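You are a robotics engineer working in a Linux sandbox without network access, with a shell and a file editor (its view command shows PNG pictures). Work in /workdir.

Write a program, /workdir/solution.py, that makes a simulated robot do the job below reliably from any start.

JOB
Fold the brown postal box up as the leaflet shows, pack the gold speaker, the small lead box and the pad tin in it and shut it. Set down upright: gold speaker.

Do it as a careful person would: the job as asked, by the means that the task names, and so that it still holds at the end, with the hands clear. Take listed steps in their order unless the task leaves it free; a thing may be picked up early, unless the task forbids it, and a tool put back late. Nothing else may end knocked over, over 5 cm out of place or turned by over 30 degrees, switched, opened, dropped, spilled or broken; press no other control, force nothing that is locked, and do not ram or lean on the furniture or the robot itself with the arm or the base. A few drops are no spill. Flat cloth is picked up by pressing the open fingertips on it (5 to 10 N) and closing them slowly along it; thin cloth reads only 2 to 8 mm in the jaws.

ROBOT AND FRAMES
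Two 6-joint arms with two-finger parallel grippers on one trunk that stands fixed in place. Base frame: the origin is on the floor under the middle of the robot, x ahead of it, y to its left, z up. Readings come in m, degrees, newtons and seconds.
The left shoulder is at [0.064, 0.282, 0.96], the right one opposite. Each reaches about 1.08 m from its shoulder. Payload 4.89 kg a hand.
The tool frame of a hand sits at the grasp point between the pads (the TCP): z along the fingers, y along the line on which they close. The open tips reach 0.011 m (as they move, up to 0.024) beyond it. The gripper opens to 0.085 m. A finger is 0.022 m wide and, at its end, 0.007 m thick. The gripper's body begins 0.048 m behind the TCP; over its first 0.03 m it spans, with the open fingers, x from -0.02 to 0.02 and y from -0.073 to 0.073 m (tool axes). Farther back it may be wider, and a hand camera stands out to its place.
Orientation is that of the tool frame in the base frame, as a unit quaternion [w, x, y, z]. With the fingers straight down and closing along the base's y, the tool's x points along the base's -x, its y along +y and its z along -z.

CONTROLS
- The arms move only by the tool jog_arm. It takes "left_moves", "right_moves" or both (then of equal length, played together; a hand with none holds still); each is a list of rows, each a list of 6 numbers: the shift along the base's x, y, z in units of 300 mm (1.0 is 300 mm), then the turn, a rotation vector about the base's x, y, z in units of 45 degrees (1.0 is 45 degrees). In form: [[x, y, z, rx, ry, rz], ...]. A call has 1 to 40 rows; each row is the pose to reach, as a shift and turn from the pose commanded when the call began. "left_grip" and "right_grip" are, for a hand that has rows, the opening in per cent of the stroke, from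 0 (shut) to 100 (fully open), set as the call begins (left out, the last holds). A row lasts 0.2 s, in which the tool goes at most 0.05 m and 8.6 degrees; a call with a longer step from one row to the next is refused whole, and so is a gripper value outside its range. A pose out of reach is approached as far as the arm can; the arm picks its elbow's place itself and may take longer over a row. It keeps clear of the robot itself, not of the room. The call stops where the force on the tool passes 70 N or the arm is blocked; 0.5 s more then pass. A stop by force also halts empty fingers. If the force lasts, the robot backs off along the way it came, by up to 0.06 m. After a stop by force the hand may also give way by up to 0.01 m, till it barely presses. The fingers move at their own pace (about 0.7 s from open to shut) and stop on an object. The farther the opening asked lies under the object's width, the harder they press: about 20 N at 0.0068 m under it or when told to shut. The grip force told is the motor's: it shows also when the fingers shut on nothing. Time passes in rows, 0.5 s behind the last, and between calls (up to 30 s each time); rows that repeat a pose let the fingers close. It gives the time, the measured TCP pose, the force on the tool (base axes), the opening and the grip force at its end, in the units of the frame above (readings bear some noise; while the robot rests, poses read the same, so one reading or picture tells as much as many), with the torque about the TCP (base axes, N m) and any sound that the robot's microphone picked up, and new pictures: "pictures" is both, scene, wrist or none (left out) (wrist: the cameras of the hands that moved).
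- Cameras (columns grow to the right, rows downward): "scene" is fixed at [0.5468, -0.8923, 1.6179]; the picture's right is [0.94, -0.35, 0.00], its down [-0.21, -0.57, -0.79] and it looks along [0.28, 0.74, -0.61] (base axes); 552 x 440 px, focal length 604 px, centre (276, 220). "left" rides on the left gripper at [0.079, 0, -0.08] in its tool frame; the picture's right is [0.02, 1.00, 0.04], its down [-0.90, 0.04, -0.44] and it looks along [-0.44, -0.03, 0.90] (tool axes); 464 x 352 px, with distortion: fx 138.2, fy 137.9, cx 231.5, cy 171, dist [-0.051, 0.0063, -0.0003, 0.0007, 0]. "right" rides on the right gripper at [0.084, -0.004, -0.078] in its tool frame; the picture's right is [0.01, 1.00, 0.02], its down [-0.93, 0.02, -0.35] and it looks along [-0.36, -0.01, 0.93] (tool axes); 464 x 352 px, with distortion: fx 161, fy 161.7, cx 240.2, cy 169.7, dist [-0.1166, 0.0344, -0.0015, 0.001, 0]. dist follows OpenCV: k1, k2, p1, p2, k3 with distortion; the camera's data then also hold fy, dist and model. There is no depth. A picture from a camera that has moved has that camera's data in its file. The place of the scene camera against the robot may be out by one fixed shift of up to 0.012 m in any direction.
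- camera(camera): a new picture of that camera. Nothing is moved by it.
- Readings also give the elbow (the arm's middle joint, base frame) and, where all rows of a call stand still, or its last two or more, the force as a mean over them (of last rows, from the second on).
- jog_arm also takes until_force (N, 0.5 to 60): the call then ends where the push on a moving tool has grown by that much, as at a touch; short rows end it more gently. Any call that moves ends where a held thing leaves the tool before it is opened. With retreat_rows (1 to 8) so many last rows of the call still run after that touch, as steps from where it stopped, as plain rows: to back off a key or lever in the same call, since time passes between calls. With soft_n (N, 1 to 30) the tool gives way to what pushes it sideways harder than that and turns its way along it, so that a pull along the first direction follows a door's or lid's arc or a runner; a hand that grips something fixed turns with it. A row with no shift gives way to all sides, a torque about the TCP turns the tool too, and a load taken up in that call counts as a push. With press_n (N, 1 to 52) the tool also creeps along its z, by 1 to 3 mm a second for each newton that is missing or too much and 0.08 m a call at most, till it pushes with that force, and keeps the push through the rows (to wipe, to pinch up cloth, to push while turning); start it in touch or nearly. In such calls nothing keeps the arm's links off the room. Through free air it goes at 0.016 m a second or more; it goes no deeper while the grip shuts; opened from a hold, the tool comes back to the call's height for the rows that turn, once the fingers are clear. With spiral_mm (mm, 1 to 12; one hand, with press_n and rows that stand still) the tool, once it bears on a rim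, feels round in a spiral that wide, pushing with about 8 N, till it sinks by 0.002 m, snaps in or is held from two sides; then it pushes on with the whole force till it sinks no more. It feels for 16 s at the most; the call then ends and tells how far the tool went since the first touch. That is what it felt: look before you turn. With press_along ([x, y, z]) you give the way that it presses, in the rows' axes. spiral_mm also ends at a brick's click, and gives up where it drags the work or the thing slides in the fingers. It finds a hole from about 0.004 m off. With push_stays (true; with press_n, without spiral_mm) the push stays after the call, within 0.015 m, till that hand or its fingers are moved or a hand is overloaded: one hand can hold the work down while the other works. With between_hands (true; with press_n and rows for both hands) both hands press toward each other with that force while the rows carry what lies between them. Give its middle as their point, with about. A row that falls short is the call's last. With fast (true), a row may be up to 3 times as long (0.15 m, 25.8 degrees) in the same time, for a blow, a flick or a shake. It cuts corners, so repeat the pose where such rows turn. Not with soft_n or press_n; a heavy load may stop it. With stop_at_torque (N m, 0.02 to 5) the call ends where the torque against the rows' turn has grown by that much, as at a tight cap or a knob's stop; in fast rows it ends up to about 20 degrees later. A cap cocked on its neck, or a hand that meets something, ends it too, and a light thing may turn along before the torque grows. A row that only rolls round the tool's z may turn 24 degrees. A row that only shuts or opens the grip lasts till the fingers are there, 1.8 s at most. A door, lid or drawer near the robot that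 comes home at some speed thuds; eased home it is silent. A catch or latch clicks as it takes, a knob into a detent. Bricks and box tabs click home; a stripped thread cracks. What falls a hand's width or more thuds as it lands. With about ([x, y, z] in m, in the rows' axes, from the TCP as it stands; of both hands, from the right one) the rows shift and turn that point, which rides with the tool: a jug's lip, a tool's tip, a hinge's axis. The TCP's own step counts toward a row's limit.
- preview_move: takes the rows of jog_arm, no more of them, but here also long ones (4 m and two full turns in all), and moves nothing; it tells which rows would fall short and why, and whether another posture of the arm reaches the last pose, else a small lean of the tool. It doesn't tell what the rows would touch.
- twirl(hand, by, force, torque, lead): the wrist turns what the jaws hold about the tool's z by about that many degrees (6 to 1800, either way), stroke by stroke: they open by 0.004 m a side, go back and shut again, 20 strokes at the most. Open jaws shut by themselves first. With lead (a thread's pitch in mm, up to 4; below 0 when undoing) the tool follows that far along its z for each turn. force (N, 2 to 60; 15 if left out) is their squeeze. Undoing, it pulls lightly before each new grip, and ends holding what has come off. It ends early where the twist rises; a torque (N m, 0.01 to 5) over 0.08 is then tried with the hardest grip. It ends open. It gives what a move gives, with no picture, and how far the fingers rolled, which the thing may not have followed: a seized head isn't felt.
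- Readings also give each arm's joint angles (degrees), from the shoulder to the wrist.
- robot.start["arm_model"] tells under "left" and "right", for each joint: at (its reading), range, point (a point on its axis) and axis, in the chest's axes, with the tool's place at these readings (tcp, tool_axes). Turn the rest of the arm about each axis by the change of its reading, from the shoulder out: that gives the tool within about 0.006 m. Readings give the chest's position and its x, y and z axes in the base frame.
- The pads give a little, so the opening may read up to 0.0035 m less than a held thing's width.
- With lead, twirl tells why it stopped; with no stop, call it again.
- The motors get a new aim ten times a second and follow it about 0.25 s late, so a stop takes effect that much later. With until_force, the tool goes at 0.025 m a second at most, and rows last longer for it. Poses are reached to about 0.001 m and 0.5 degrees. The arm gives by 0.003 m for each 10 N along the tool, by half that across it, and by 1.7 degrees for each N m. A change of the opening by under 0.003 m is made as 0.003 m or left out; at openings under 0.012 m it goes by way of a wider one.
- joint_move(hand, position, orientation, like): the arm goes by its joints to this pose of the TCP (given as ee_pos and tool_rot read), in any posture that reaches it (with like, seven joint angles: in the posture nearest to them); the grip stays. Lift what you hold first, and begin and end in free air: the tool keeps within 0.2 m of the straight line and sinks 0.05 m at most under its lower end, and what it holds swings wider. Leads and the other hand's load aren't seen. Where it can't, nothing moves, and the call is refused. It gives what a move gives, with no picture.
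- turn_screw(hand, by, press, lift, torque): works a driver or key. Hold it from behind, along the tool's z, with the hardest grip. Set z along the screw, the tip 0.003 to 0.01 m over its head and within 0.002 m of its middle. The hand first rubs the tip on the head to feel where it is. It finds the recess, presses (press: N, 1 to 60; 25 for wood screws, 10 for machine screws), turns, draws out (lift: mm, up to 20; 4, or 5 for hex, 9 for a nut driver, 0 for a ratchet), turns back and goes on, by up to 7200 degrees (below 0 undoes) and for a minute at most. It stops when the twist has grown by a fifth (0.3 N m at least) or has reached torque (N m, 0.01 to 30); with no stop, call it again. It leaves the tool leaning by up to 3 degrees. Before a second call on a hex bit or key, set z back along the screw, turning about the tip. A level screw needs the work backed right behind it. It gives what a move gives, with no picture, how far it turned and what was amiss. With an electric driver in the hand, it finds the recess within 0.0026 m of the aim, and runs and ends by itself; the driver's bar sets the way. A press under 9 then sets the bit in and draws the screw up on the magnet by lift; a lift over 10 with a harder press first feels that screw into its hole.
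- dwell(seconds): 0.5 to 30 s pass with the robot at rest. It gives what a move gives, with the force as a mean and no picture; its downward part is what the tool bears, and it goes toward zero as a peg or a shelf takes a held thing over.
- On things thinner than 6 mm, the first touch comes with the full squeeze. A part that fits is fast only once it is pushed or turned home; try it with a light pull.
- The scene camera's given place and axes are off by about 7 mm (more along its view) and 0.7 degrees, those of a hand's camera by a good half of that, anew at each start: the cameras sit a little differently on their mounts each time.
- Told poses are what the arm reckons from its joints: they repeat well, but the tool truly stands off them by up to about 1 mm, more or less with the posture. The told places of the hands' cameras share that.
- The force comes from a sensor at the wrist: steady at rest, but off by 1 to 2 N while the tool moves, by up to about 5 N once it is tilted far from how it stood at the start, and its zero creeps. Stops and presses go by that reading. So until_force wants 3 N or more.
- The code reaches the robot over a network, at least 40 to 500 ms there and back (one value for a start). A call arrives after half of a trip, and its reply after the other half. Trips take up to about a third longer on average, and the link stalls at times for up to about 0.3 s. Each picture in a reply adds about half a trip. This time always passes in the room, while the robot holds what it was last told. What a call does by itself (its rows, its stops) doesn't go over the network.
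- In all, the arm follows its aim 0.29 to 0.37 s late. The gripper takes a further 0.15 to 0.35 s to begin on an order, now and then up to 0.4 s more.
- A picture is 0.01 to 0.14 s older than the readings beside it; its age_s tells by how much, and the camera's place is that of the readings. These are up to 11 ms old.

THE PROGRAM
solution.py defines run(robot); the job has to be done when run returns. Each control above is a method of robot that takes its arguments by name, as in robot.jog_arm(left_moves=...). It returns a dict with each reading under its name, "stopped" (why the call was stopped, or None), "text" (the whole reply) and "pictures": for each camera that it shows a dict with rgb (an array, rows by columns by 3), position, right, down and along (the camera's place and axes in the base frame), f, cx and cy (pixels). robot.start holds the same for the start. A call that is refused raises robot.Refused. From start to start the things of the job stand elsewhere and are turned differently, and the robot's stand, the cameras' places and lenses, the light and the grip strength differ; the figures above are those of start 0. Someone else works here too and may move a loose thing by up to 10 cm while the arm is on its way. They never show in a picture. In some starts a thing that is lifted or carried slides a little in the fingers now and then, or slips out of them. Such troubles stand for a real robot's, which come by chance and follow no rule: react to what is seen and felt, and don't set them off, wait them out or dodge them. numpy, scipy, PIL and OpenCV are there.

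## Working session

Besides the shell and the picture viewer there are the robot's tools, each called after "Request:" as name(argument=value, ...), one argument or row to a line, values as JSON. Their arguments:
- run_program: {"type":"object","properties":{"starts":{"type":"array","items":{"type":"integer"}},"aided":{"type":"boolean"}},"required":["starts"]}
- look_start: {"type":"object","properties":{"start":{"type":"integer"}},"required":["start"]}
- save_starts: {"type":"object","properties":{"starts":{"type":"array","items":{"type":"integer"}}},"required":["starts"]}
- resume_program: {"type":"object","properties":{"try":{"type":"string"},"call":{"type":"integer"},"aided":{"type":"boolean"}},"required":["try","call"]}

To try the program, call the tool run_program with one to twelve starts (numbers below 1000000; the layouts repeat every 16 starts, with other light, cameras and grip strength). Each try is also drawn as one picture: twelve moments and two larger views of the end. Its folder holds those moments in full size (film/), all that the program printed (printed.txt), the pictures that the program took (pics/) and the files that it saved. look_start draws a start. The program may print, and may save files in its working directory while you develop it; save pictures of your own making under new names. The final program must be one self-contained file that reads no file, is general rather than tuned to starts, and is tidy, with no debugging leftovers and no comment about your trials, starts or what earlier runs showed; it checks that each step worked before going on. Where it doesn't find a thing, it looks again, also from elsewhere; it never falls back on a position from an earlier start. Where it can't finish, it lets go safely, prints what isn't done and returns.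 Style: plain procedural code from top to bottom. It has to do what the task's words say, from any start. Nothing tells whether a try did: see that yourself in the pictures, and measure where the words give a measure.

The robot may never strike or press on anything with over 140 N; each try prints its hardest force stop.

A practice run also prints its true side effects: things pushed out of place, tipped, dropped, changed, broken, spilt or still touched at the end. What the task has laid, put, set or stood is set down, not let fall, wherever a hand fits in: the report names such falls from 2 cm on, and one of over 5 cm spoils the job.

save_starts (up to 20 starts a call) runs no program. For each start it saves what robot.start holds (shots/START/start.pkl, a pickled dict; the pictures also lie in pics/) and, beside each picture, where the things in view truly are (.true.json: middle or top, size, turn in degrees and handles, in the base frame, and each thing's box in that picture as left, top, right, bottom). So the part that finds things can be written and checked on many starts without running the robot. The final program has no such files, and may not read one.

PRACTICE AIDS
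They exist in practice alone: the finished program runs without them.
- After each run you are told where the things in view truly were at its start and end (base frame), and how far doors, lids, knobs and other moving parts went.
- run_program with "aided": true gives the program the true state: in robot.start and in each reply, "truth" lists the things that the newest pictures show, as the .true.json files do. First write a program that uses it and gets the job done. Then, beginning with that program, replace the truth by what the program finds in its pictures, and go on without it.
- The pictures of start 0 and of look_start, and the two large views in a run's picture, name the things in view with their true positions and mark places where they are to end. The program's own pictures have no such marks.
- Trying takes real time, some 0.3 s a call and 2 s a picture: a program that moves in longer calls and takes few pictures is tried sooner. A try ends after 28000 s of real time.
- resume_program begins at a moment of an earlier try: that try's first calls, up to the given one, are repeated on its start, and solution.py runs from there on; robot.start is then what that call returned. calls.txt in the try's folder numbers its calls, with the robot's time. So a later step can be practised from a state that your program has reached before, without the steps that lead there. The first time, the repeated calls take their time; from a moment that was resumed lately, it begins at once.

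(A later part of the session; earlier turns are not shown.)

View /workdir/runs/066_start153/film.png

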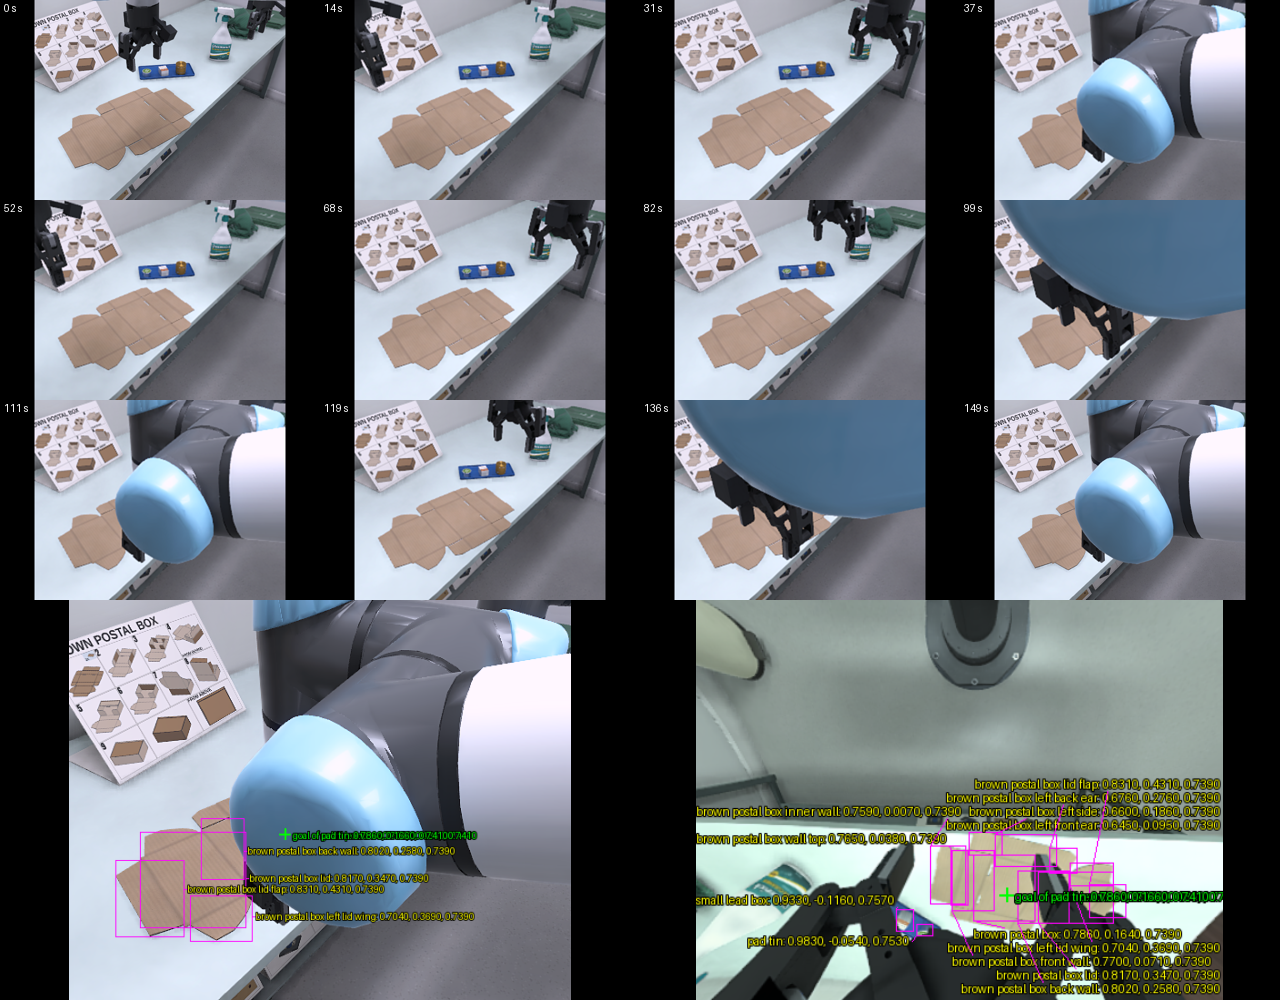

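View /workdir/runs/066_start152/film.png

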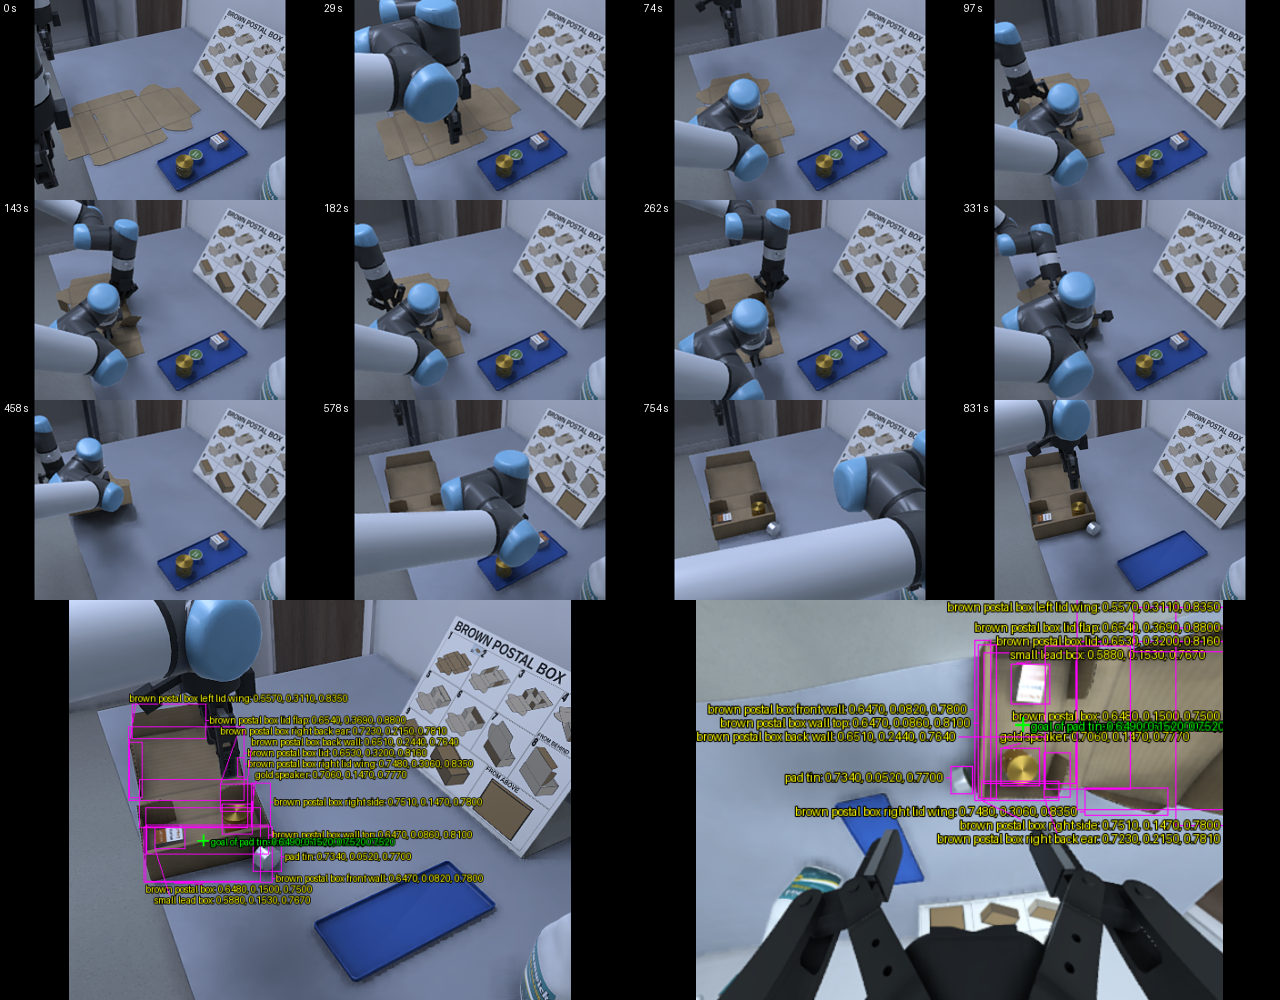

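```bash
cd /workdir && sed -n 420,760p dev/final.py
```

```text
    offset = steps[best + 10] + (after - before) / (8 * (2 * peak - before - after) + 1e-9)
    return index[good], (pixels[index] + normal[index] * offset[:, None])[good], normal[index][good]


def fit_box(job, views, loose=(), height_doubt=0):
    """Fits the box's place and loose creases to the views; with a height_doubt, also its size and the camera mounts."""
    def misfit(change):
        values = start.copy()
        values[free] += change * spread[free]
        job.box = shift(*values[:3]) @ turn("z", values[3])
        set_size(job, *values[4:7])
        job.mount = {"left": values[7:13], "right": values[13:19]}
        job.folds.update(zip(loose, values[19:]))
        points = np.vstack(borders(faces(job)))
        return np.concatenate([((project(job, view, points[index]) - seen) * normal).sum(1)
                               for view, (index, seen, normal) in zip(views, matches)])
    start = np.r_[job.box[:3, 3], heading(job.box), job.L, job.W, job.H, job.mount["left"], job.mount["right"],
                  [job.folds.get(name, 0) for name in loose]]
    size_and_mounts = (height_doubt > 0) * np.array([15, 15, 5] + [3, 3, 4, .4, .4, .4] * 2)
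    spread = np.r_[15, 15, height_doubt, 5, size_and_mounts, [12] * len(loose)]
    free = spread > 0
    change = np.zeros(free.sum())
    for reach in 24, 12, 6, 4, 3:
        matches = [match_edges(job, view, reach) for view in views]
        errors = misfit(change)
        slopes = np.transpose([(misfit(change + step) - errors) / 0.01 for step in 0.01 * np.eye(len(change))])
        origin = errors - slopes @ change
        for tolerance in np.geomspace(reach / 3, 0.7, 5):
            weighted = slopes.T / (1 + (errors / tolerance) ** 2)
            change = np.linalg.solve(weighted @ slopes + np.eye(len(change)), -weighted @ origin)
            errors = origin + slopes @ change
        errors = misfit(change)
    return np.sum(np.abs(errors) < 1)


def table_cells(height):
    """Points of a grid over the table; all maps of the table use these cells."""
    x, y = np.mgrid[0:1300:CELL, -600:900:CELL]
    return np.dstack([x, y, np.full(x.shape, height)])


def read_map(cells, points):
    return map_coordinates(cells, np.moveaxis((points - table_cells(0)[0, 0])[..., :2] / CELL, -1, 0), order=1)


def footprint(polygons):
    """The cells that polygons round the origin cover."""
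    shape = np.zeros((241, 241), np.float32)
    for polygon in polygons:
        cv2.fillPoly(shape, [np.int32(16 * (polygon[:, 1::-1] / CELL + 120))], 1, shift=4)
    return shape


def overlap(cells, shape):
    """For each cell: the sum of the cells under the shape when its origin lies there."""
    return cv2.filter2D(np.float32(cells), -1, shape, borderType=cv2.BORDER_CONSTANT)


def search_box(job, views, turns, span):
    """Moves the model, by span at most, to where it best covers the card seen; tells whether it found such a place."""
    cells = table_cells(job.box[2, 3])
    evidence = [sample(view.card, project(job, view, cells)) for view in views]
    start, found = job.box, []
    for angle in turns:
        job.box = start @ turn("z", angle)
        polygons = [p - start[:3, 3] for p in faces(job)]
        score = -9.0 * (np.linalg.norm(cells - start[:3, 3], axis=-1) > span)
        for view, seen in zip(views, evidence):
            eye = (view.pose - start)[:3, 3]
            shape = footprint([eye + (p - eye) * eye[2] / np.maximum(eye[2] - p[:, 2:], 50) for p in polygons])
            score += overlap(seen, 1.5 * shape - 0.5 * cv2.dilate(shape, np.ones((7, 7)))) / shape.sum() / len(views)
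        best = np.unravel_index(score.argmax(), score.shape)
        found.append((score[best], shift(*cells[best] - start[:3, 3]) @ job.box))
    score, job.box = max(found + [(0.2, start)], key=lambda entry: entry[0])
    return job.box is not start


def locate(job, views):
    """Fits the box anew, where it was or where else it covers the card seen better, and tells how far it has moved."""
    before, found = job.box, []
    postures = [dict(job.folds, tipped=angle) for angle in (0, job.folds["back"])] if "tipped" in job.folds else [job.folds]
    for folds, elsewhere in product(postures, (False, True)):
        job.box, job.folds = before, dict(folds)
        if not elsewhere or search_box(job, views, range(-45, 46, 3), 150) and apart(before, job.box) > 10:
            fit_box(job, views, list(folds))
            found.append((coverage(job, views) - 100 * elsewhere, job.box, job.folds))
    score, job.box, job.folds = max(found, key=lambda entry: entry[0])
    return apart(before, job.box) if score > 2000 else np.inf


def read_fold(job, view, name, expected):
    """The angle of a crease at which the modelled box best covers the card in the view."""
    scores = {}
    for angle in range(0, 130, 5):
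        job.folds[name] = angle
        scores[angle] = coverage(job, [view]) - 2 * abs(angle - expected)
    job.folds[name] = max(scores, key=scores.get)
    return job.folds[name]


def map_table(job, views):
    """Finds how far each cell lies behind the table's front edge, and how far from other things."""
    cells = table_cells(job.box[2, 3])
    own = np.zeros(cells.shape[:2], np.float32)
    for polygon in faces(job):
        cv2.fillPoly(own, [np.int32((polygon - cells[0, 0])[:, 1::-1] / CELL + 0.5)], 1)
    near_own = cv2.dilate(own, np.ones((7, 7))) > 0
    plain, marked, step = (np.zeros(own.shape) for _ in range(3))
    for view in views:
        local = transform(np.linalg.inv(view.pose), cells)
        pixels = project(job, view, cells)
        colours = sample(cv2.GaussianBlur(view.colours, (0, 0), 0.7), pixels)
        light = np.log(colours.mean(-1) + 0.1)
        hidden = (colours.max(-1) == 0) | ((local[..., 1] > 0) & (colours.max(-1) < 0.4) & (warmth(150 * colours) < 0.1))
        visible = (cv2.dilate(np.uint8(hidden), np.ones((11, 11))) == 0) & (local[..., 1] < 0.4 * local[..., 2])
        ahead, across = np.gradient(light)
        busy = ((np.hypot(ahead, across) > 0.035) | (warmth(150 * colours) > 0.1)) & ~near_own | (warmth(150 * colours) < -0.15)
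        plain += visible & ~busy
        marked += visible & busy
        step += np.clip(ahead, -0.08, 0.08) * (visible & ~near_own & (cells[..., 0] > 175))
    lines = []
    for angle in np.arange(-15, 15.5, 0.5):
        depth = cells @ [cos(angle), sin(angle), 0]
        votes, bounds = np.histogram(depth, np.arange(100 + CELL / 2, job.box[:3, 3] @ [cos(angle), sin(angle), 0], CELL), weights=step)
        lines.append((votes.max(), angle, bounds[votes.argmax()] + CELL / 2))
    _, angle, edge = max(lines)
    job.depth = cells @ [cos(angle), sin(angle), 0] - edge
    taken = np.uint8((marked > 0) & (marked >= plain) & (job.depth > 25))
    _, labels, stats, _ = cv2.connectedComponentsWithStats(taken)
    taken[stats[labels, cv2.CC_STAT_AREA] < 12] = 0
    taken = cv2.morphologyEx(taken, cv2.MORPH_CLOSE, cv2.getStructuringElement(cv2.MORPH_ELLIPSE, (15, 15)))
    job.clearance = CELL * cv2.distanceTransform(1 - taken, cv2.DIST_L2, 5)


def top_patterns(name, colours, x, y):
    """Pairs of a colour's share in each cell and the weights with which it belongs on the top of an item."""
    red, green, blue = np.moveaxis(colours, -1, 0)
    tint = warmth(150 * colours)

    def weights(outside, surround):
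        inside = np.clip(0.5 - outside / 3, 0, 1)
        around = np.clip(3 - outside / 3, 0, 1) - inside
        return inside / inside.sum() - surround * around / around.sum()
    if name == "gold speaker":
        gold = np.clip((red - blue - 0.15) / 0.25, 0, 1) * (tint > 0.38) * (green > 0.56 * red)
        return [(gold, weights(np.hypot(x, y) - 24, 0.6))]
    if name == "pad tin":
        label = (green > 1.08 * red) & (green > 1.12 * blue) & (green > 0.35)
        return [(label, weights(np.hypot(x, y) - 18.5, 0.8))]
    orange = (green < 0.8 * red) & (red - green > 0.9 * (green - blue)) & (red > 0.5)
    white = np.clip((colours.min(-1) - 0.4) / 0.6, 0, 1)
    return [(orange, weights(np.maximum(abs(x) - 18, abs(y + 14.5) - 8.5), 0.7)),
            (white, weights(np.maximum(abs(x) - 18, abs(y - 8.5) - 14.5), 0.3))]


def spot_item(job, view, name, near, span):
    """Pose of the foot of an item that stands within span of a place, or None if the view doesn't show it."""
    cell = span / 70
    x, y = np.mgrid[-70:71, -70:71] * cell
    cells = np.dstack([x + near[0], y + near[1], np.full(x.shape, job.box[2, 3] + 4 + ITEMS[name].height)])
    colours = sample(view.colours, project(job, view, cells))
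    x, y = np.mgrid[-int(40 / cell):int(40 / cell) + 1, -int(40 / cell):int(40 / cell) + 1] * cell
    found = []
    for angle in [0] if ITEMS[name].round else range(0, 360, 3):
        patterns = top_patterns(name, colours, x * cos(angle) + y * sin(angle), y * cos(angle) - x * sin(angle))
        score = np.prod([overlap(share, weights).clip(0) for share, weights in patterns], axis=0) ** (1 / len(patterns))
        best = np.unravel_index(score.argmax(), score.shape)
        found.append((score[best], shift(*cells[best][:2], job.box[2, 3] + 4) @ turn("z", angle)))
    score, pose = max(found, key=lambda entry: entry[0])
    return pose if score > 0.42 else None


# Finding the flat box and laying it ready

def calibrate(job):
    """Feels the height of the flat box, and measures it and the cameras' mounts from several sides."""
    before = job.box
    move_hands(job, {"left": [above_box(job, "left", 0, 260, 200, 90)], "right": [above_box(job, "right", 0, -30, 180, 270)]},
               OPEN, rest=1)
    views = [photograph(job, hand) for hand in HANDS]
    move_hands(job, {"left": [above_box(job, "left", 0, 60, 230, 90)], "right": [above_box(job, "right", -60, -200, 200)]}, rest=1)
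    views += [photograph(job, hand) for hand in HANDS]
    for y, height, camera in (100, 230, 180), (40, 150, 270), (0, 170, 180):
        move(job, "left", [above_box(job, "left", 0, y, height, camera)], rest=1)
        views.append(photograph(job, "left"))
    if locate(job, views[-1:]) > 20:
        return False
    move(job, "left", [up(shift(*job.box[:3, 3]) @ fingers(0, 180), 15)], 0, rest=3)
    touched = press(job, "left", DOWN, 8, 12, 28)
    job.box = up(job.box, measured(job, "left")[2, 3] - tip_length(0) - CARD - job.box[2, 3])
    move(job, "left", [up(job.aim["left"], 40), above_box(job, "left", 0, 120, 170)])
    return touched and fit_box(job, views, height_doubt=0.5) > 400 and apart(before, job.box) < 15


def find_blank(job):
    """Looks over the table from several places till the flat box is seen, and measures it."""
    for x in 580, 700, 460:
        move_hands(job, {hand: [lookout(hand, [*job.aim[hand][:2, 3], 1100]), lookout(hand, [x, y, 1100], 270)]
                         for hand, y in zip(HANDS, (480, -140))}, OPEN, rest=1)
        views = [photograph(job, hand) for hand in HANDS]
        move_hands(job, {"left": [lookout("left", [x, 170, 1100], 270)], "right": [lookout("right", [450, -250, 1100])]}, rest=1)
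        views.append(photograph(job, "left"))
        job.box, job.mount = shift(x, 170, 750), dict.fromkeys(HANDS, np.zeros(6))
        set_size(job, 200, 130, 61)
        if search_box(job, views, range(0, 360, 5), 700) and fit_box(job, views, height_doubt=20) > 200:
            map_table(job, views)
            if calibrate(job):
                return True
    return False


def crowding(job, pivot, angle, margin, extra):
    """For each cell: how much the box would crowd other things, the robot or the table's edge with its pivot there."""
    polygons = [transform(turn("z", angle) @ np.linalg.inv(pivot), polygon) for polygon in faces(job) + extra]
    nearest = table_cells(0)[..., 0] + np.vstack(polygons)[:, 0].min()
    return (overlap(np.clip(1 - job.clearance / margin, 0, 1) ** 2, footprint(polygons)) * margin
            + np.maximum(0, 200 - nearest) ** 2 + np.maximum(0, job.L / 2 + 6 - job.depth) ** 2)


def awkwardness(job, pivot):
    """For each cell: how bad a place to work at it is for the pivot of the box."""
    x, y, _ = np.moveaxis(table_cells(0) - (np.linalg.inv(job.box) @ pivot)[:3, 3], -1, 0)
    hand = transform(job.box, [[a, b - job.W / 2 - 2 * job.H, 0] for a, b in ((-15, 0), (15, 0), (15, -50), (-15, -50))])
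    too_near = np.maximum(0, 380 + job.L / 2 + job.H - x)
    too_far = np.maximum(0, np.hypot(x + 20 - SHOULDERS["right"][0], y - job.W / 2 - SHOULDERS["right"][1]) - 915)
    return crowding(job, pivot, 0, 50, [hand]) + np.hypot(x - 555, y - 140) + too_near ** 2 / 2 + 2 * too_far ** 2


def plan_drag(job, pivot):
    """Poses by which the pivot of the flat box gets to a good place to work at, with the lid to the left."""
    cells = table_cells(job.box[2, 3])
    angles = [heading(pivot)] * 8 + list(np.linspace(heading(pivot), 0, 2 + int(abs(heading(pivot)) / 5))) + [0] * 8
    strides = np.sum(np.mgrid[-3:4, -3:4] ** 2, axis=0) ** 0.7
    totals = [100 * np.linalg.norm(cells - pivot[:3, 3], axis=-1) ** 2]
    for angle in angles:
        totals.append(grey_erosion(totals[-1], structure=-strides) + crowding(job, pivot, angle, 25, []) / 10)
    i, j = np.unravel_index(np.argmin(totals.pop() + 3 * awkwardness(job, pivot)), job.depth.shape)
    path = []
    for angle, total in zip(angles[::-1], totals[::-1]):
        path.insert(0, shift(*cells[i, j]) @ turn("z", angle))
        di, dj = np.unravel_index(np.argmin(total[i - 3:i + 4, j - 3:j + 4] + strides), strides.shape)
        i, j = i + di - 3, j + dj - 3
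    return [pivot] + [pose for before, pose in zip([pivot] + path, path) if apart(before, pose) > 0]


def sliding_tip(job, hand, x, y, motions):
    """Pose of the open hand with one pad on the table against the card's edge, as upright as the motions allow."""
    outward = np.sign(x)
    for lean in sorted(range(-20, 21, 5), key=abs):
        frame = job.box @ shift(x, y, 11 * abs(sin(lean)) - 1) @ turn("x", lean) @ turn("y", 4 * outward)
        tip = min((frame @ shift(-42.5 * outward, 0, 0) @ fingers(85, camera) for camera in (90, 270)),
                  key=lambda pose: max(abs(wrist_roll(hand, moved)) for moved in motions @ pose))
        if all(spare_reach(hand, moved) > 5 and body_room(hand, moved) > 10 for moved in motions @ tip):
            break
    return tip, abs(lean)


def drag(job, path):
    """Sets a finger of each hand into a notch of the flat box and slides it between them along the path."""
    motions = [pose @ np.linalg.inv(path[0]) for pose in path]
    options = []
    for side in -1, 1:
        notches = [(side * (job.L / 2 + 82 - job.H), job.W / 2 + 70, side * 22, 9),
                   (-side * (job.L / 2 + 1), -job.W / 2 - 0.31 * job.L - 9.5, -side * 10, -10)]
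        for order in notches, notches[::-1]:
            tips, outward, score = {}, {}, 0
            for hand, (x, y, dx, dy) in zip(HANDS, order):
                tips[hand], lean = sliding_tip(job, hand, x, y, motions)
                outward[hand] = shift(*job.box[:3, :2] @ [dx, dy])
                track = (motions @ job.box @ shift(x, y, 0))[:, :3, 3]
                overhang = np.maximum(0, 22 - read_map(job.depth, track))
                score += np.sign(SHOULDERS[hand][1]) * track[:, 1] - 10 * overhang - 10 * lean
            options.append((score.min(), tips, outward))
    _, tips, outward = max(options, key=lambda option: option[0])
    move_hands(job, {hand: [up(outward[hand] @ tips[hand], z) for z in (120, 80)] for hand in HANDS}, OPEN, rest=2)
    if locate(job, [photograph(job, hand) for hand in HANDS]) < 8:
        move_hands(job, {hand: [up(outward[hand] @ tips[hand], z) for z in (12, 6, 3, 1.5, 0)] for hand in HANDS}, speed=80, rest=1)
        move_hands(job, {hand: motions @ tips[hand] for hand in HANDS}, speed=70, rest=1)
        move_hands(job, {hand: [up(motions[-1] @ outward[hand] @ tips[hand], 8)] for hand in HANDS}, speed=60)
        job.box = motions[-1] @ job.box


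def lay_ready(job):
    """Brings the flat box to where both hands can work on it."""
    for _ in range(6):
        path = plan_drag(job, job.box @ shift(0, 55, 0))
        askew = abs(heading(job.box))
        if askew < 3 and apart(path[0], path[-1]) < 15:
            return True
        drag(job, [pose for pose in path if abs(heading(pose)) >= askew * (1 - 1 / (1 + askew // 90))])
        if locate(job, stand_back(job)) == np.inf:
            break
    return False


# Folding

def hold_down(job, hand, y, lean, raised=0):
    """Presses the box to the table with shut fingers that lean out of the other hand's way."""
    side = 1 if hand == "right" else -1
    pose = job.box @ shift(0, y, CARD) @ turn("x", side * lean) @ shift(0, side * 5, 0) @ fingers(0, 180)
    if distance(measured(job, hand), pose) < 12 and force(job, hand)[2] > 15:
        return True
    radius = y - job.W / 2
    arc = [shift(*job.box[:3, 1] * radius * (cos(a) - 1)) @ up(pose, 6 + radius * sin(a))
           for a in np.linspace(raised, 0, 1 + raised // 6)]
    travel(job, hand, arc[0], 0, height=180 if raised else 110)
    move(job, hand, arc, speed=50, rest=1)
    free = force(job, hand)
    pressed = press(job, hand, DOWN, 30, 17, 32)
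    move(job, hand, [shift(*(force(job, hand) - free)[:2] / 2.2, 0) @ job.aim[hand]])
    return pressed


def lift_edge(job, hand, frame, camera, width, angle, flat=True, shrink=0):
    """Feels for a panel's edge with one pad of the open hand, along the table if the panel lies flat, and swings it up."""
    def pose(point):
        return frame @ shift(*point) @ turn("y", 5) @ shift(-42.5, 0, 0) @ fingers(85, camera)
    if flat:
        for bearing in 2.5, 4, 6:
            travel(job, hand, pose([width + 10, 0, 6]), 85, rest=2)
            level, free = pose([0, 0, 0]), force(job, hand)
            if press(job, hand, DOWN, 4, 8.5, 11):
                level = up(job.aim[hand], ((force(job, hand) - free)[2] - bearing) / 2.5)
            move(job, hand, [pose([width + 9, 0, (level - pose([0, 0, 0]))[2, 3]])], speed=30, rest=1)
            if press(job, hand, -frame[:3, 0], 7, 11, 22):
                break
        else:
            return False
    else:
        move(job, hand, [pose([width + 12, 0, 20]), pose([width + 8, 0, 2])], speed=60, rest=1)
        press(job, hand, -frame[:3, 0], 3.5, 11, 18)
    radius = width + (job.aim[hand] - pose([width, 0, 0]))[:3, 3] @ frame[:3, 0]
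    move(job, hand, [pose(polar(radius - shrink * min(1, a / 25), a)) for a in np.linspace(4, angle, 11)], speed=60, rest=2)
    move(job, hand, [pose(polar(width + 14, a)) for a in np.linspace(angle, 35, 3)], speed=100)
    return True


def push_over(job, frame, camera, width, angle, lean=10, tilt=0, begin=12, rest=4):
    """Pushes a lifted panel on to this angle with the shut left fingers, and lets it spring back gently."""
    def pose(a, clear=0):
```

```bash
cd /workdir && sed -n 760,1190p dev/final.py
```

```text
    def pose(a, clear=0):
        point = polar(width, a) + polar(CARD / 2, a - 90) - polar(14, max(a, 90 - lean)) + [clear, 0, CARD / 2]
        point[2] = max(point[2], 12 * sin(lean) + 3 * cos(a)) + 11 * abs(sin(tilt))
        poses = [frame @ shift(*point) @ turn("y", b) @ turn("x", tilt) @ shift(6.5, 0, 0) @ fingers(0, camera)
                 for b in range(lean, -3, -1)]
        return next((p for p in poses if body_room("left", p) > 0), poses[-1])
    start = pose(begin, 3 + 25 * sin(lean))
    travel(job, "left", start @ shift(0, 0, -45), 0, rest=2)
    move(job, "left", [start] + [pose(angle + 20 - a) for a in np.geomspace(angle + 17 - begin, 20, 22)], speed=100, rest=rest)
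    move(job, "left", [pose(a) for a in np.linspace(angle, min(60, angle / 2.5), 7)[1:]])


def fold_panel(job, name, frame, camera, width, angle, lean=10, tilt=0):
    """Overbends a panel to this angle, and looks whether it stays up when let go."""
    expected = 0.55 * angle - 10
    x, y, _ = (np.linalg.inv(job.box) @ frame)[:3, 3]
    for _ in range(3):
        if name in job.creased:
            break
        if job.folds.get(name, 0) < 30:
            lift_edge(job, "left", frame, camera, width, 55)
        job.folds[name] = expected
        push_over(job, frame, camera, width, angle, lean, tilt, rest=9 if angle > 150 else 3)
        if read_fold(job, look_down(job, "left", x / 2, y - 10, 160, 90), name, expected) > expected - 20:
            job.creased.add(name)
    return name in job.creased


def raise_sides(job):
    """Folds both side walls up."""
    if not (hold_down(job, "right", 20 - job.W / 2, 32) and locate(job, [photograph(job, "left")]) < 12):
        return False
    for side in -1, 1:
        job.folds["ear", side, 1] = job.folds["ear", side, -1] = -30
        if not fold_panel(job, ("side", side), side_frame(job, side), 90 * side, job.H, 166):
            return False
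    return True


def fold_ear(job, side, end):
    """Takes an ear loosely between the fingers and overbends it inward; tells whether it was still between them."""
    hinge = job.box @ shift(side * job.L / 2, end * (job.W / 2 - 3.5), 0) @ turn("y", side * 6) @ shift(0, 0, job.H - 23)

    def pose(angle, gap, lead=11):
        return (hinge @ turn("z", end * (90 + side * angle)) @ shift(job.H - 17, 0, 0)
                @ fingers(gap, 90 - 90 * side + end * side * lead * abs(cos(angle))))
    travel(job, "left", pose(-20, 56, 0), 56)
    move(job, "left", [pose(-15, 8)], 8, speed=20, rest=2)
    move(job, "left", [pose(a, 8) for a in np.linspace(-15, 157, 26)], rest=2)
    move(job, "left", [pose(a, 8, 0) for a in np.linspace(150, 85, 10)])
    move(job, "left", [pose(85, 3, 0)], 0, rest=4)
    caught = opening(job, "left") > 1.5
    move(job, "left", [pose(82, 8, 0)], 18, rest=3)
    return caught


def turn_ears_in(job):
    """Turns the back ears in, then the front ears, and sets the side walls upright again."""
    for end, y, lean in (1, 20 - job.W / 2, 32), (-1, 12 - job.W / 2 - 2 * job.H, 25):
        sides = [side for side in (end, -end) if job.folds["ear", side, end] < 45]
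        if (sides or end < 0) and not hold_down(job, "right", y, lean):
            return False
        if end < 0 and locate(job, [look_down(job, "left", 0, 60, 160, 180)]) > 12:
            return False
        for side in sides:
            if not (fold_ear(job, side, end) or fold_ear(job, side, end)):
                return False
            job.folds["ear", side, end] = 81
    for side in 1, -1:
        push_over(job, side_frame(job, side), 90 * side, job.H, 95, begin=55)
        job.folds["side", side] = 85
    job.sounds = ""
    return True


def roll_front(job, x=20):
    """Raises the front wall and rolls the inner wall over the ears; tells whether both end pinched together."""
    H = job.H
    frame = crease_frame(job, x, -job.W / 2, -90)
    if not lift_edge(job, "right", frame @ shift(H + 3, 0, 0), 90, H + 3, 47, shrink=1):
        return False
    lift_edge(job, "right", frame, 90, 2 * H + 6, 70, flat=False, shrink=5)

    def pose(wall, bend, lean, reach, gap):
        point = front_point(job, wall, bend, H) - polar(H - reach, max(wall + bend, 90 - lean))
        back = np.interp(wall + bend + lean, [150, 190], [6.5, 0])
        return frame @ shift(*point) @ turn("y", lean) @ shift(gap / 2 + back, 0, 0) @ fingers(gap, 90)
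    start = shift(*6 * frame[:3, 0]) @ pose(13, 0, 3, H - 16, 0)
    move(job, "right", [up(start, 90)], 0, rest=4)
    keys = np.array([(14, 0, 3), (55, 0, 25), (84, 15, 30), (91, 40, 35), (88, 68, 38), (76, 90, 40)])
    keys = np.vstack([np.linspace(a, b, 5)[:-1] for a, b in zip(keys, keys[1:])] + [keys[-1:]])
    move(job, "right", [start] + [pose(*key, 42, 0) for key in keys[1:5]], speed=70)
    move(job, "right", [pose(*keys[4], 42, 58)], 58, speed=40, rest=1)
    move(job, "right", [pose(*key, 42, 58) for key in keys[5:]], speed=70)
    for wall, bend, lean, reach in (81, 100, 32, 37), (85, 114, 22, 33), (88, 132, 10, 32), (90, 150, 2, 34), (90, 167, 0, 39):
        if np.linalg.norm(force(job, "right")) > 45:
            return False
        if force(job, "right")[2] > 15:
            move(job, "right", [job.aim["right"]], opening(job, "right") + 6, rest=2)
        gap = (CARD / 2 + 42 * cos(wall) - front_point(job, wall, bend, reach)[0]) / cos(lean)
        move(job, "right", [pose(wall, bend, lean, reach, gap)], gap, speed=50)
    pinch = pose(90, 180, 0, 40, 10)
    for _ in range(8):
        move(job, "right", [pinch], 0, speed=30, rest=5)
        if opening(job, "right") < 11:
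            return opening(job, "right") > 7.5
        pinch, gap = pose(90, 180, 0, H - 12, 10), min(45, opening(job, "right") + 15)
        move(job, "right", [job.aim["right"]], gap, rest=2)
        move(job, "right", [shift(*(5 - gap / 2) * frame[:3, 0]) @ pinch], speed=30, rest=1)
    return False


def seat_tabs(job):
    """Presses the rolled wall's tabs into their slots: first with the wall pinched, to line them up, then with it loose."""
    pose = front_rim(job, 22 - job.L / 2) @ shift(0, 1, 0) @ turn("z", -35) @ turn("y", -32) @ shift(5, 0, 0) @ fingers(0, 90)
    pinch = up(wall_grip(job), min(0, (measured(job, "right") - wall_grip(job))[2, 3]))
    travel(job, "left", up(pose, 12), 0)
    for _ in range(3):
        move(job, "right", [pinch], 0, rest=4)
        press(job, "left", DOWN, 50, 20, 42)
        move(job, "right", [pinch], 14, rest=4)
        move(job, "left", [up(job.aim["left"], (force(job, "left")[2] - 60) / 3)], speed=30, rest=3)
        move(job, "left", [up(pose, 12)], speed=60, rest=1)
        if "click" in job.sounds:
            return True
    return False


def lock_front(job):
    """Rolls the front wall over the ears and presses it home till its tabs click."""
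    if "click" not in job.sounds:
        if not hold_down(job, "left", job.W / 2 - 15, 38):
            return False
        if locate(job, [look_down(job, "right", 0, -110, 150, 0)]) > 12:
            return False
        rolled = roll_front(job)
        if not (rolled and seat_tabs(job)):
            return False
    job.folds.update(front=90, top=90, inner=90)
    return True


def take_front(job):
    """Lowers the front wall if the box is tipped, and leaves the open right fingers astride it."""
    path = []
    for tipped in np.linspace(job.folds.get("tipped", 30) + 16, 0, 11):
        back, _, height = polar(job.W - 8, 180 - tipped) + polar(job.H + CARD, 90 - tipped)
        path.append(job.box @ shift(20, job.W / 2 + back, height) @ turn("x", min(tipped, 12)) @ shift(0, -42.5, -18) @ fingers(85, 0))
    travel(job, "right", path[0], 85, height=180)
    move(job, "right", path, speed=70)
    for gap in 55, 30, 10:
        move(job, "right", [front_rim(job, 20) @ shift(0, 5 - gap / 2, -30) @ fingers(gap, 0)], gap, speed=30, rest=1)
    move(job, "right", [wall_grip(job)], speed=30)
    move(job, "right", [wall_grip(job)], 0, rest=4)
    caught = 7 < opening(job, "right") < 12
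    move(job, "right", [wall_grip(job)], 40, rest=4)
    return caught


def draw_near(job):
    """Holds the box by its front wall and slides it to the right, as far as the right hand needs that to reach the lid."""
    move(job, "right", [wall_grip(job)], 0, rest=4)
    ahead = [[x, -job.W / 2 - y, 0] for x, y in ((-job.L / 2, 10), (20, 62), (job.L / 2, 10))]
    while (spare_reach("right", job.box @ shift(0, job.W / 2 + job.H + 20, 0) @ turn("x", 25) @ fingers(0, 180)) < 35
           and read_map(job.clearance, transform(job.box, ahead)).min() > 20):
        job.box = shift(0, -5, 0) @ job.box
    move(job, "right", [wall_grip(job), up(wall_grip(job), -4)], speed=100)


def raise_back(job):
    """Pinches the lid's flap and swings lid and back wall up, pulled taut so that only the back crease bends."""
    frame = crease_frame(job, -55, job.W / 2, 90)
    span = job.H + job.lid
    if job.folds.get("flap", 0) < 8 and not lift_edge(job, "left", frame @ shift(span, 0, 0), 90, job.flap, 60, shrink=1):
        return False
    job.folds["flap"] = 16

    def pose(radius, angle, lean=45, gap=3):
        crease = frame @ shift(*polar(radius, angle)) @ shift(0, 0, CARD / 2)
        return crease @ turn("y", lean) @ shift(0, 0, job.flap - 22) @ fingers(gap, 90)
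    move(job, "left", [up(pose(span + 45, 0, gap=40), 50)], 40)
    move(job, "left", [pose(span + 45, 0, gap=40), pose(span, 0, gap=40)], speed=70)
    move(job, "left", [pose(span, 0)], 0, rest=6)
    if opening(job, "left") < 1.5:
        return False
    press(job, "left", frame[:3, 0], 5, 4, 14)
    radius = span + (job.aim["left"] - pose(span, 0))[:3, 3] @ frame[:3, 0]
    move(job, "left", [pose(radius, a, np.interp(a, [35, 97], [45, 10])) for a in np.linspace(0, 97, 20)], speed=100, rest=2)
    back = [pose(radius, a, np.interp(a, [35, 97], [0, 10])) for a in np.linspace(97, 40, 12)]
    move(job, "left", back + [pose(span, 36, 0), pose(span, 36, 25)], speed=100)
    move(job, "left", [job.aim["left"]], 85, rest=4)
    move(job, "left", [job.aim["left"] @ shift(0, 0, -50), shift(*150 * frame[:3, 0]) @ up(job.aim["left"], 40)])
    return True


def crease_back(job):
    """Folds the back wall up while the right hand holds the box."""
    if distance(job.aim["right"], wall_grip(job)) > 25 and not take_front(job):
        return False
    draw_near(job)
    return raise_back(job) and read_fold(job, look_down(job, "left", 30, 350, 170, 180), "back", 30) > 12


def fold_lid_edges(job):
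    """Holds the lid flat on the table and folds its wings and its flap up."""
    travel(job, "left", above_box(job, "left", 30, 350, 170))
    move(job, "right", [job.aim["right"]], 40, rest=4)
    job.folds.update(back=30, tipped=30, lid=0)
    if not (hold_down(job, "right", job.W / 2 + job.H + 20, 25, raised=60) and locate(job, [photograph(job, "left")]) < 12):
        return False
    for side in -1, 1:
        frame = crease_frame(job, side * (job.L / 2 - 5), job.W / 2 + job.H + 0.67 * job.lid, 90 - 90 * side)
        if not fold_panel(job, ("wing", side), frame, 90 * side, job.flap, 177, 6, -14 * side):
            return False
    return fold_panel(job, "flap", crease_frame(job, -45, job.W / 2 + job.H + job.lid, 90), 90, job.flap, 103, 30)


def stand_box(job):
    """Lowers the box, which tips while its lid is held down, back onto its floor."""
    travel(job, "left", above_box(job, "left", 0, 290, 260), 85)
    for _ in range(3):
        travel(job, "right", above_box(job, "right", 60, -30, 190), 85, height=180, rest=1)
        if locate(job, [photograph(job, hand) for hand in HANDS]) == np.inf:
            break
        if job.folds["tipped"] < 12:
            del job.folds["tipped"]
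            return True
        take_front(job)
    return False


# Packing

def find_items(job, name):
    """Looks over the table for an item; gives its foot and those of the items seen with it or packed before."""
    edge = -read_map(job.depth, np.zeros((1, 3)))[0]
    for x, y in [(edge + depth, y) for depth in (220, 360, 100) for y in (-150, -330, 30, 200)]:
        travel(job, "right", lookout("right", [x + 30, min(y, job.box[1, 3]), job.box[2, 3] + 190]), 85, rest=1)
        view = photograph(job, "right")
        feet = {other: spot_item(job, view, other, [x, y], 230) for other in ITEMS if other not in job.packed} | job.packed
        if feet[name] is not None:
            return {other: foot for other, foot in feet.items() if foot is not None}
    return {}


def choose_grip(job, name, feet):
    """The grip on an item that is within reach and keeps the hand off the box and the others: foot, hold, width and lean."""
    item, options = ITEMS[name], []
    rims = [transform(feet[other], [[26 * cos(a), 26 * sin(a), ITEMS[other].height] for a in range(0, 360, 20)])
            for other in feet if other != name]
    obstacles = np.vstack([rim + depth * DOWN for rim in rims + borders(faces(job)) for depth in (0, 20, 40)])
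    for angle, askew, lean in product(range(0, 360, 90), range(-40, 50, 10) if item.round else (-10, 0, 10), (0, 8, 16, 24)):
        foot, width = feet[name] @ turn("z", angle + askew), item.widths[angle % 180 == 0]
        hold = shift(0, 0, item.hold + 8 + 9 * sin(lean)) @ turn("y", -lean) @ shift(0, 0, -8) @ fingers(width, 0)
        room, roll = hand_room(foot @ hold, width + 22, obstacles), abs(wrist_roll("right", foot @ hold))
        score = (min(20, room) + 3 * min(4, room) + 3 * min(15, spare_reach("right", up(foot @ hold, 70))) - 0.2 * lean
                 - 0.3 * width - 0.02 * roll - 10 * max(0, roll - 164) - 3 * abs(askew) * (not item.round))
        options.append((score, foot, hold, width, lean))
    return max(options, key=lambda option: option[0])[1:]


def pick(job, name, feet):
    """Takes hold of an item; gives the hand's pose against the item's foot and the hand's lean, or None."""
    for x, y in (-40, 0), (-5, 0), (-30, 45), (-30, -45):
        foot, hold, width, lean = choose_grip(job, name, feet)
        travel(job, "right", within_reach("right", foot @ shift(x, y, 70) @ hold), 85, rest=1)
        seen = spot_item(job, photograph(job, "right"), name, foot[:3, 3], 70)
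        if seen is not None:
            feet[name] = seen
            if np.linalg.norm((seen - foot)[:3, 3]) < 15:
                break
    else:
        return None
    foot, hold, width, lean = choose_grip(job, name, feet)
    travel(job, "right", up(foot @ hold, 65 - ITEMS[name].hold), width + 22, height=60, rest=1)
    move(job, "right", [foot @ hold], until_force=8)
    if distance(job.aim["right"], foot @ hold) > 8:
        return None
    hold = np.linalg.inv(foot) @ job.aim["right"]
    for gap in np.arange(width + 1, width - 9, -3.1) if ITEMS[name].frail else [0]:
        move(job, "right", [foot @ hold], gap, rest=5)
        if job.reply["right_grip_force"] > 12:
            break
    if job.reply["right_grip_force"] > 8 and abs(opening(job, "right") - width) < 8:
        return hold, lean
    move(job, "right", [foot @ hold], width + 22, rest=4)
    return None


def set_down(job, pose):
    """Lowers the item in the right hand till it bears, and lets go of it unless it meets something far above the pose."""
    if opening(job, "right") > 15 and move(job, "right", [up(pose, 8)], until_force=6):
        press(job, "right", DOWN, 3.5, 7, 18)
    if opening(job, "right") < 15 or measured(job, "right")[2, 3] > pose[2, 3] + 22:
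        return False
    job.picked_at = None
    move(job, "right", [up(job.aim["right"], 1)], opening(job, "right") + 8, rest=4)
    move(job, "right", [up(pose, job.H + 15)], speed=100)
    return True


def place(job, name, hold, lean):
    """Carries the item in the right hand to its place in the box, sets it down and looks whether it stands there."""
    x, y = {"gold speaker": (job.L / 2 - 44, -3), "small lead box": (44 - job.L / 2, 0), "pad tin": (0, job.W / 2 - 42)}[name]
    slot = shift(x, y, CARD) @ turn("z", 0 if lean and x >= 0 else 180) @ hold
    job.picked_at = job.aim["right"]
    for _ in range(3):
        travel(job, "right", up(job.box @ slot, job.H + 20), height=job.H + 25 + ITEMS[name].hold, rest=1)
        if locate(job, [photograph(job, hand) for hand in HANDS]) < 5:
            break
    if not set_down(job, job.box @ slot):
        return False
    target = transform(job.box, [x, y, 0])
    for aside in (-40, 0), (-5, 0), (-30, 30):
        move(job, "right", [within_reach("right", up(job.box @ slot, job.H + 40) @ shift(*aside, 0))], 85, rest=2)
        foot = spot_item(job, photograph(job, "right"), name, target, 70)
        if foot is not None and np.linalg.norm(foot[:2, 3] - target[:2]) < 12:
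            job.packed[name] = foot
            return True
    return False


def pack(job, name):
    """Finds an item, picks it up and sets it into the box."""
    travel(job, "left", above_box(job, "left", 0, 290, 260))
    feet = find_items(job, name)
    grip = feet and pick(job, name, feet)
    return bool(grip) and place(job, name, *grip)


# Shutting

def hold_rim(job):
    """Holds the box down by the outer edge of its front wall."""
    pose = front_rim(job, -55) @ shift(0, -4.8, 0) @ turn("x", 33) @ shift(0, 1, 0) @ fingers(0, 270)
    travel(job, "right", up(pose, 10), 0, rest=2)
    return press(job, "right", DOWN, 18, 16, 28)


def lid_pusher(job, angle, reach):
    """Pose of the shut left fingers against the outside of the lid, this far from its crease."""
    lean = min(50, 175 - angle)
    point = lid_point(job, angle, job.lid) + polar(CARD / 2, angle - 90) - polar(job.lid - reach, max(angle, 50))
    return crease_frame(job, 0, job.W / 2, 90) @ shift(*point) @ turn("y", lean) @ shift(11, 0, 0) @ fingers(0, 0)


def flap_pusher(job, angle, flap):
    """Pose of the shut right fingers against the outside of the flap."""
    point = lid_point(job, angle, job.lid) + polar(job.flap - 16, angle + flap) + polar(CARD / 2, angle + flap - 90)
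    return crease_frame(job, 0, job.W / 2, 90) @ shift(*point) @ turn("y", -10) @ shift(-11, 0, 0) @ fingers(0, 180)


def shut_lid(job, bent=110, lever=42):
    """Swings the lid over, pushing near its crease so that the back wall rises first, and tucks the flap in."""
    start = lid_pusher(job, 20, job.lid - 22)
    travel(job, "left", shift(*70 * job.box[:3, 1]) @ start, 0, height=200)
    path = [lid_pusher(job, a, np.interp(a, [49, 61, 90, 148], [job.lid - 22, 30, 30, lever])) for a in range(25, 149, 3)]
    move(job, "left", [start] + path, speed=100)
    start = flap_pusher(job, 143, 35)
    off_rim = [job.aim["right"] @ shift(0, 0, -20), job.aim["right"] @ shift(25, 0, -30)]
    move(job, "right", off_rim + [shift(*-25 * job.box[:3, 1]) @ start, start], speed=60)
    move(job, "right", [flap_pusher(job, 143, f) for f in np.linspace(40, bent, 10)], speed=60, rest=1)
    give = {hand: shift(*(job.aim[hand] - measured(job, hand))[:3, 3]) for hand in HANDS}
    angles = np.linspace(143, 162, 8)
    move_hands(job, {"left": [give["left"] @ lid_pusher(job, a + 3, lever) for a in angles],
                     "right": [give["right"] @ flap_pusher(job, a, bent) for a in angles]}, speed=60, rest=1)
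    move(job, "right", [shift(*-15 * job.box[:3, 1]) @ job.aim["right"], job.aim["right"] @ shift(40, 0, -50)], speed=60)
    move(job, "left", [lid_pusher(job, a, lever) for a in np.linspace(169, 184, 7)], speed=40, rest=10)
    move(job, "left", [up(job.aim["left"], 30)], speed=30)


def close_box(job):
    """Shuts the lid, and looks whether it stays shut with the hands clear."""
    if not (hold_rim(job) and locate(job, [look_down(job, "left", 0, 290, 260, 180), photograph(job, "right")]) < 8):
        return False
    shut_lid(job)
    job.folds.update(back=88, lid=92, flap=88)
    views = stand_back(job)
    fit_box(job, views)
    if read_fold(job, views[0], "lid", 92) > 84 and read_fold(job, views[0], "back", 88) > 70:
        return True
    job.folds.update(back=45, lid=45, flap=55)
    return False


# The job

def let_go(job):
    """Puts back an item that is still in the hand, frees the fingers and finds the box again."""
    if job.picked_at is not None and opening(job, "right") > 15 and job.reply["right_grip_force"] > 2:
        travel(job, "right", up(job.picked_at, 40), height=120)
        set_down(job, job.picked_at)
    job.picked_at = None
    move_hands(job, {hand: [measured(job, hand)] for hand in HANDS},
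               {hand: opening(job, hand) + 15 for hand in HANDS if opening(job, hand) > 1.5}, speed=40, rest=4)
    move_hands(job, {hand: [within_reach(hand, job.aim[hand] @ shift(0, 0, -80))] for hand in HANDS}, speed=100)
    locate(job, stand_back(job))


def attempt(job, action, *details):
    """Runs an action, and counts a move that is stopped or refused as its failure."""
    try:
        return action(job, *details)
    except (RuntimeError, job.robot.Refused) as trouble:
        print("A move was cut short:", trouble)
        return False


def run(robot):
    job = SimpleNamespace(robot=robot, reply=robot.start, sounds="", folds={}, creased=set(), white={}, picked_at=None,
                          packed={}, box=shift(580, 170, 750), mount=dict.fromkeys(HANDS, np.zeros(6)))
    job.aim = {hand: measured(job, hand) for hand in HANDS}
    set_size(job, 200, 130, 61)
    steps = [("find the flat box", find_blank), ("lay it ready", lay_ready), ("raise the sides", raise_sides),
             ("turn the ears in", turn_ears_in), ("roll and lock the front wall", lock_front),
             ("raise the back wall", crease_back), ("fold the lid's wings and flap", fold_lid_edges),
             ("stand the box on its floor", stand_box), *(("pack the " + name, pack, name) for name in ITEMS),
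             ("shut the lid", close_box)]
    for number, (_, *step) in enumerate(steps):
        for _ in range(4):
            if attempt(job, *step):
                break
            attempt(job, let_go)
        else:
            print("Not done:", ", ".join(name for name, *_ in steps[number:]))
            return
```

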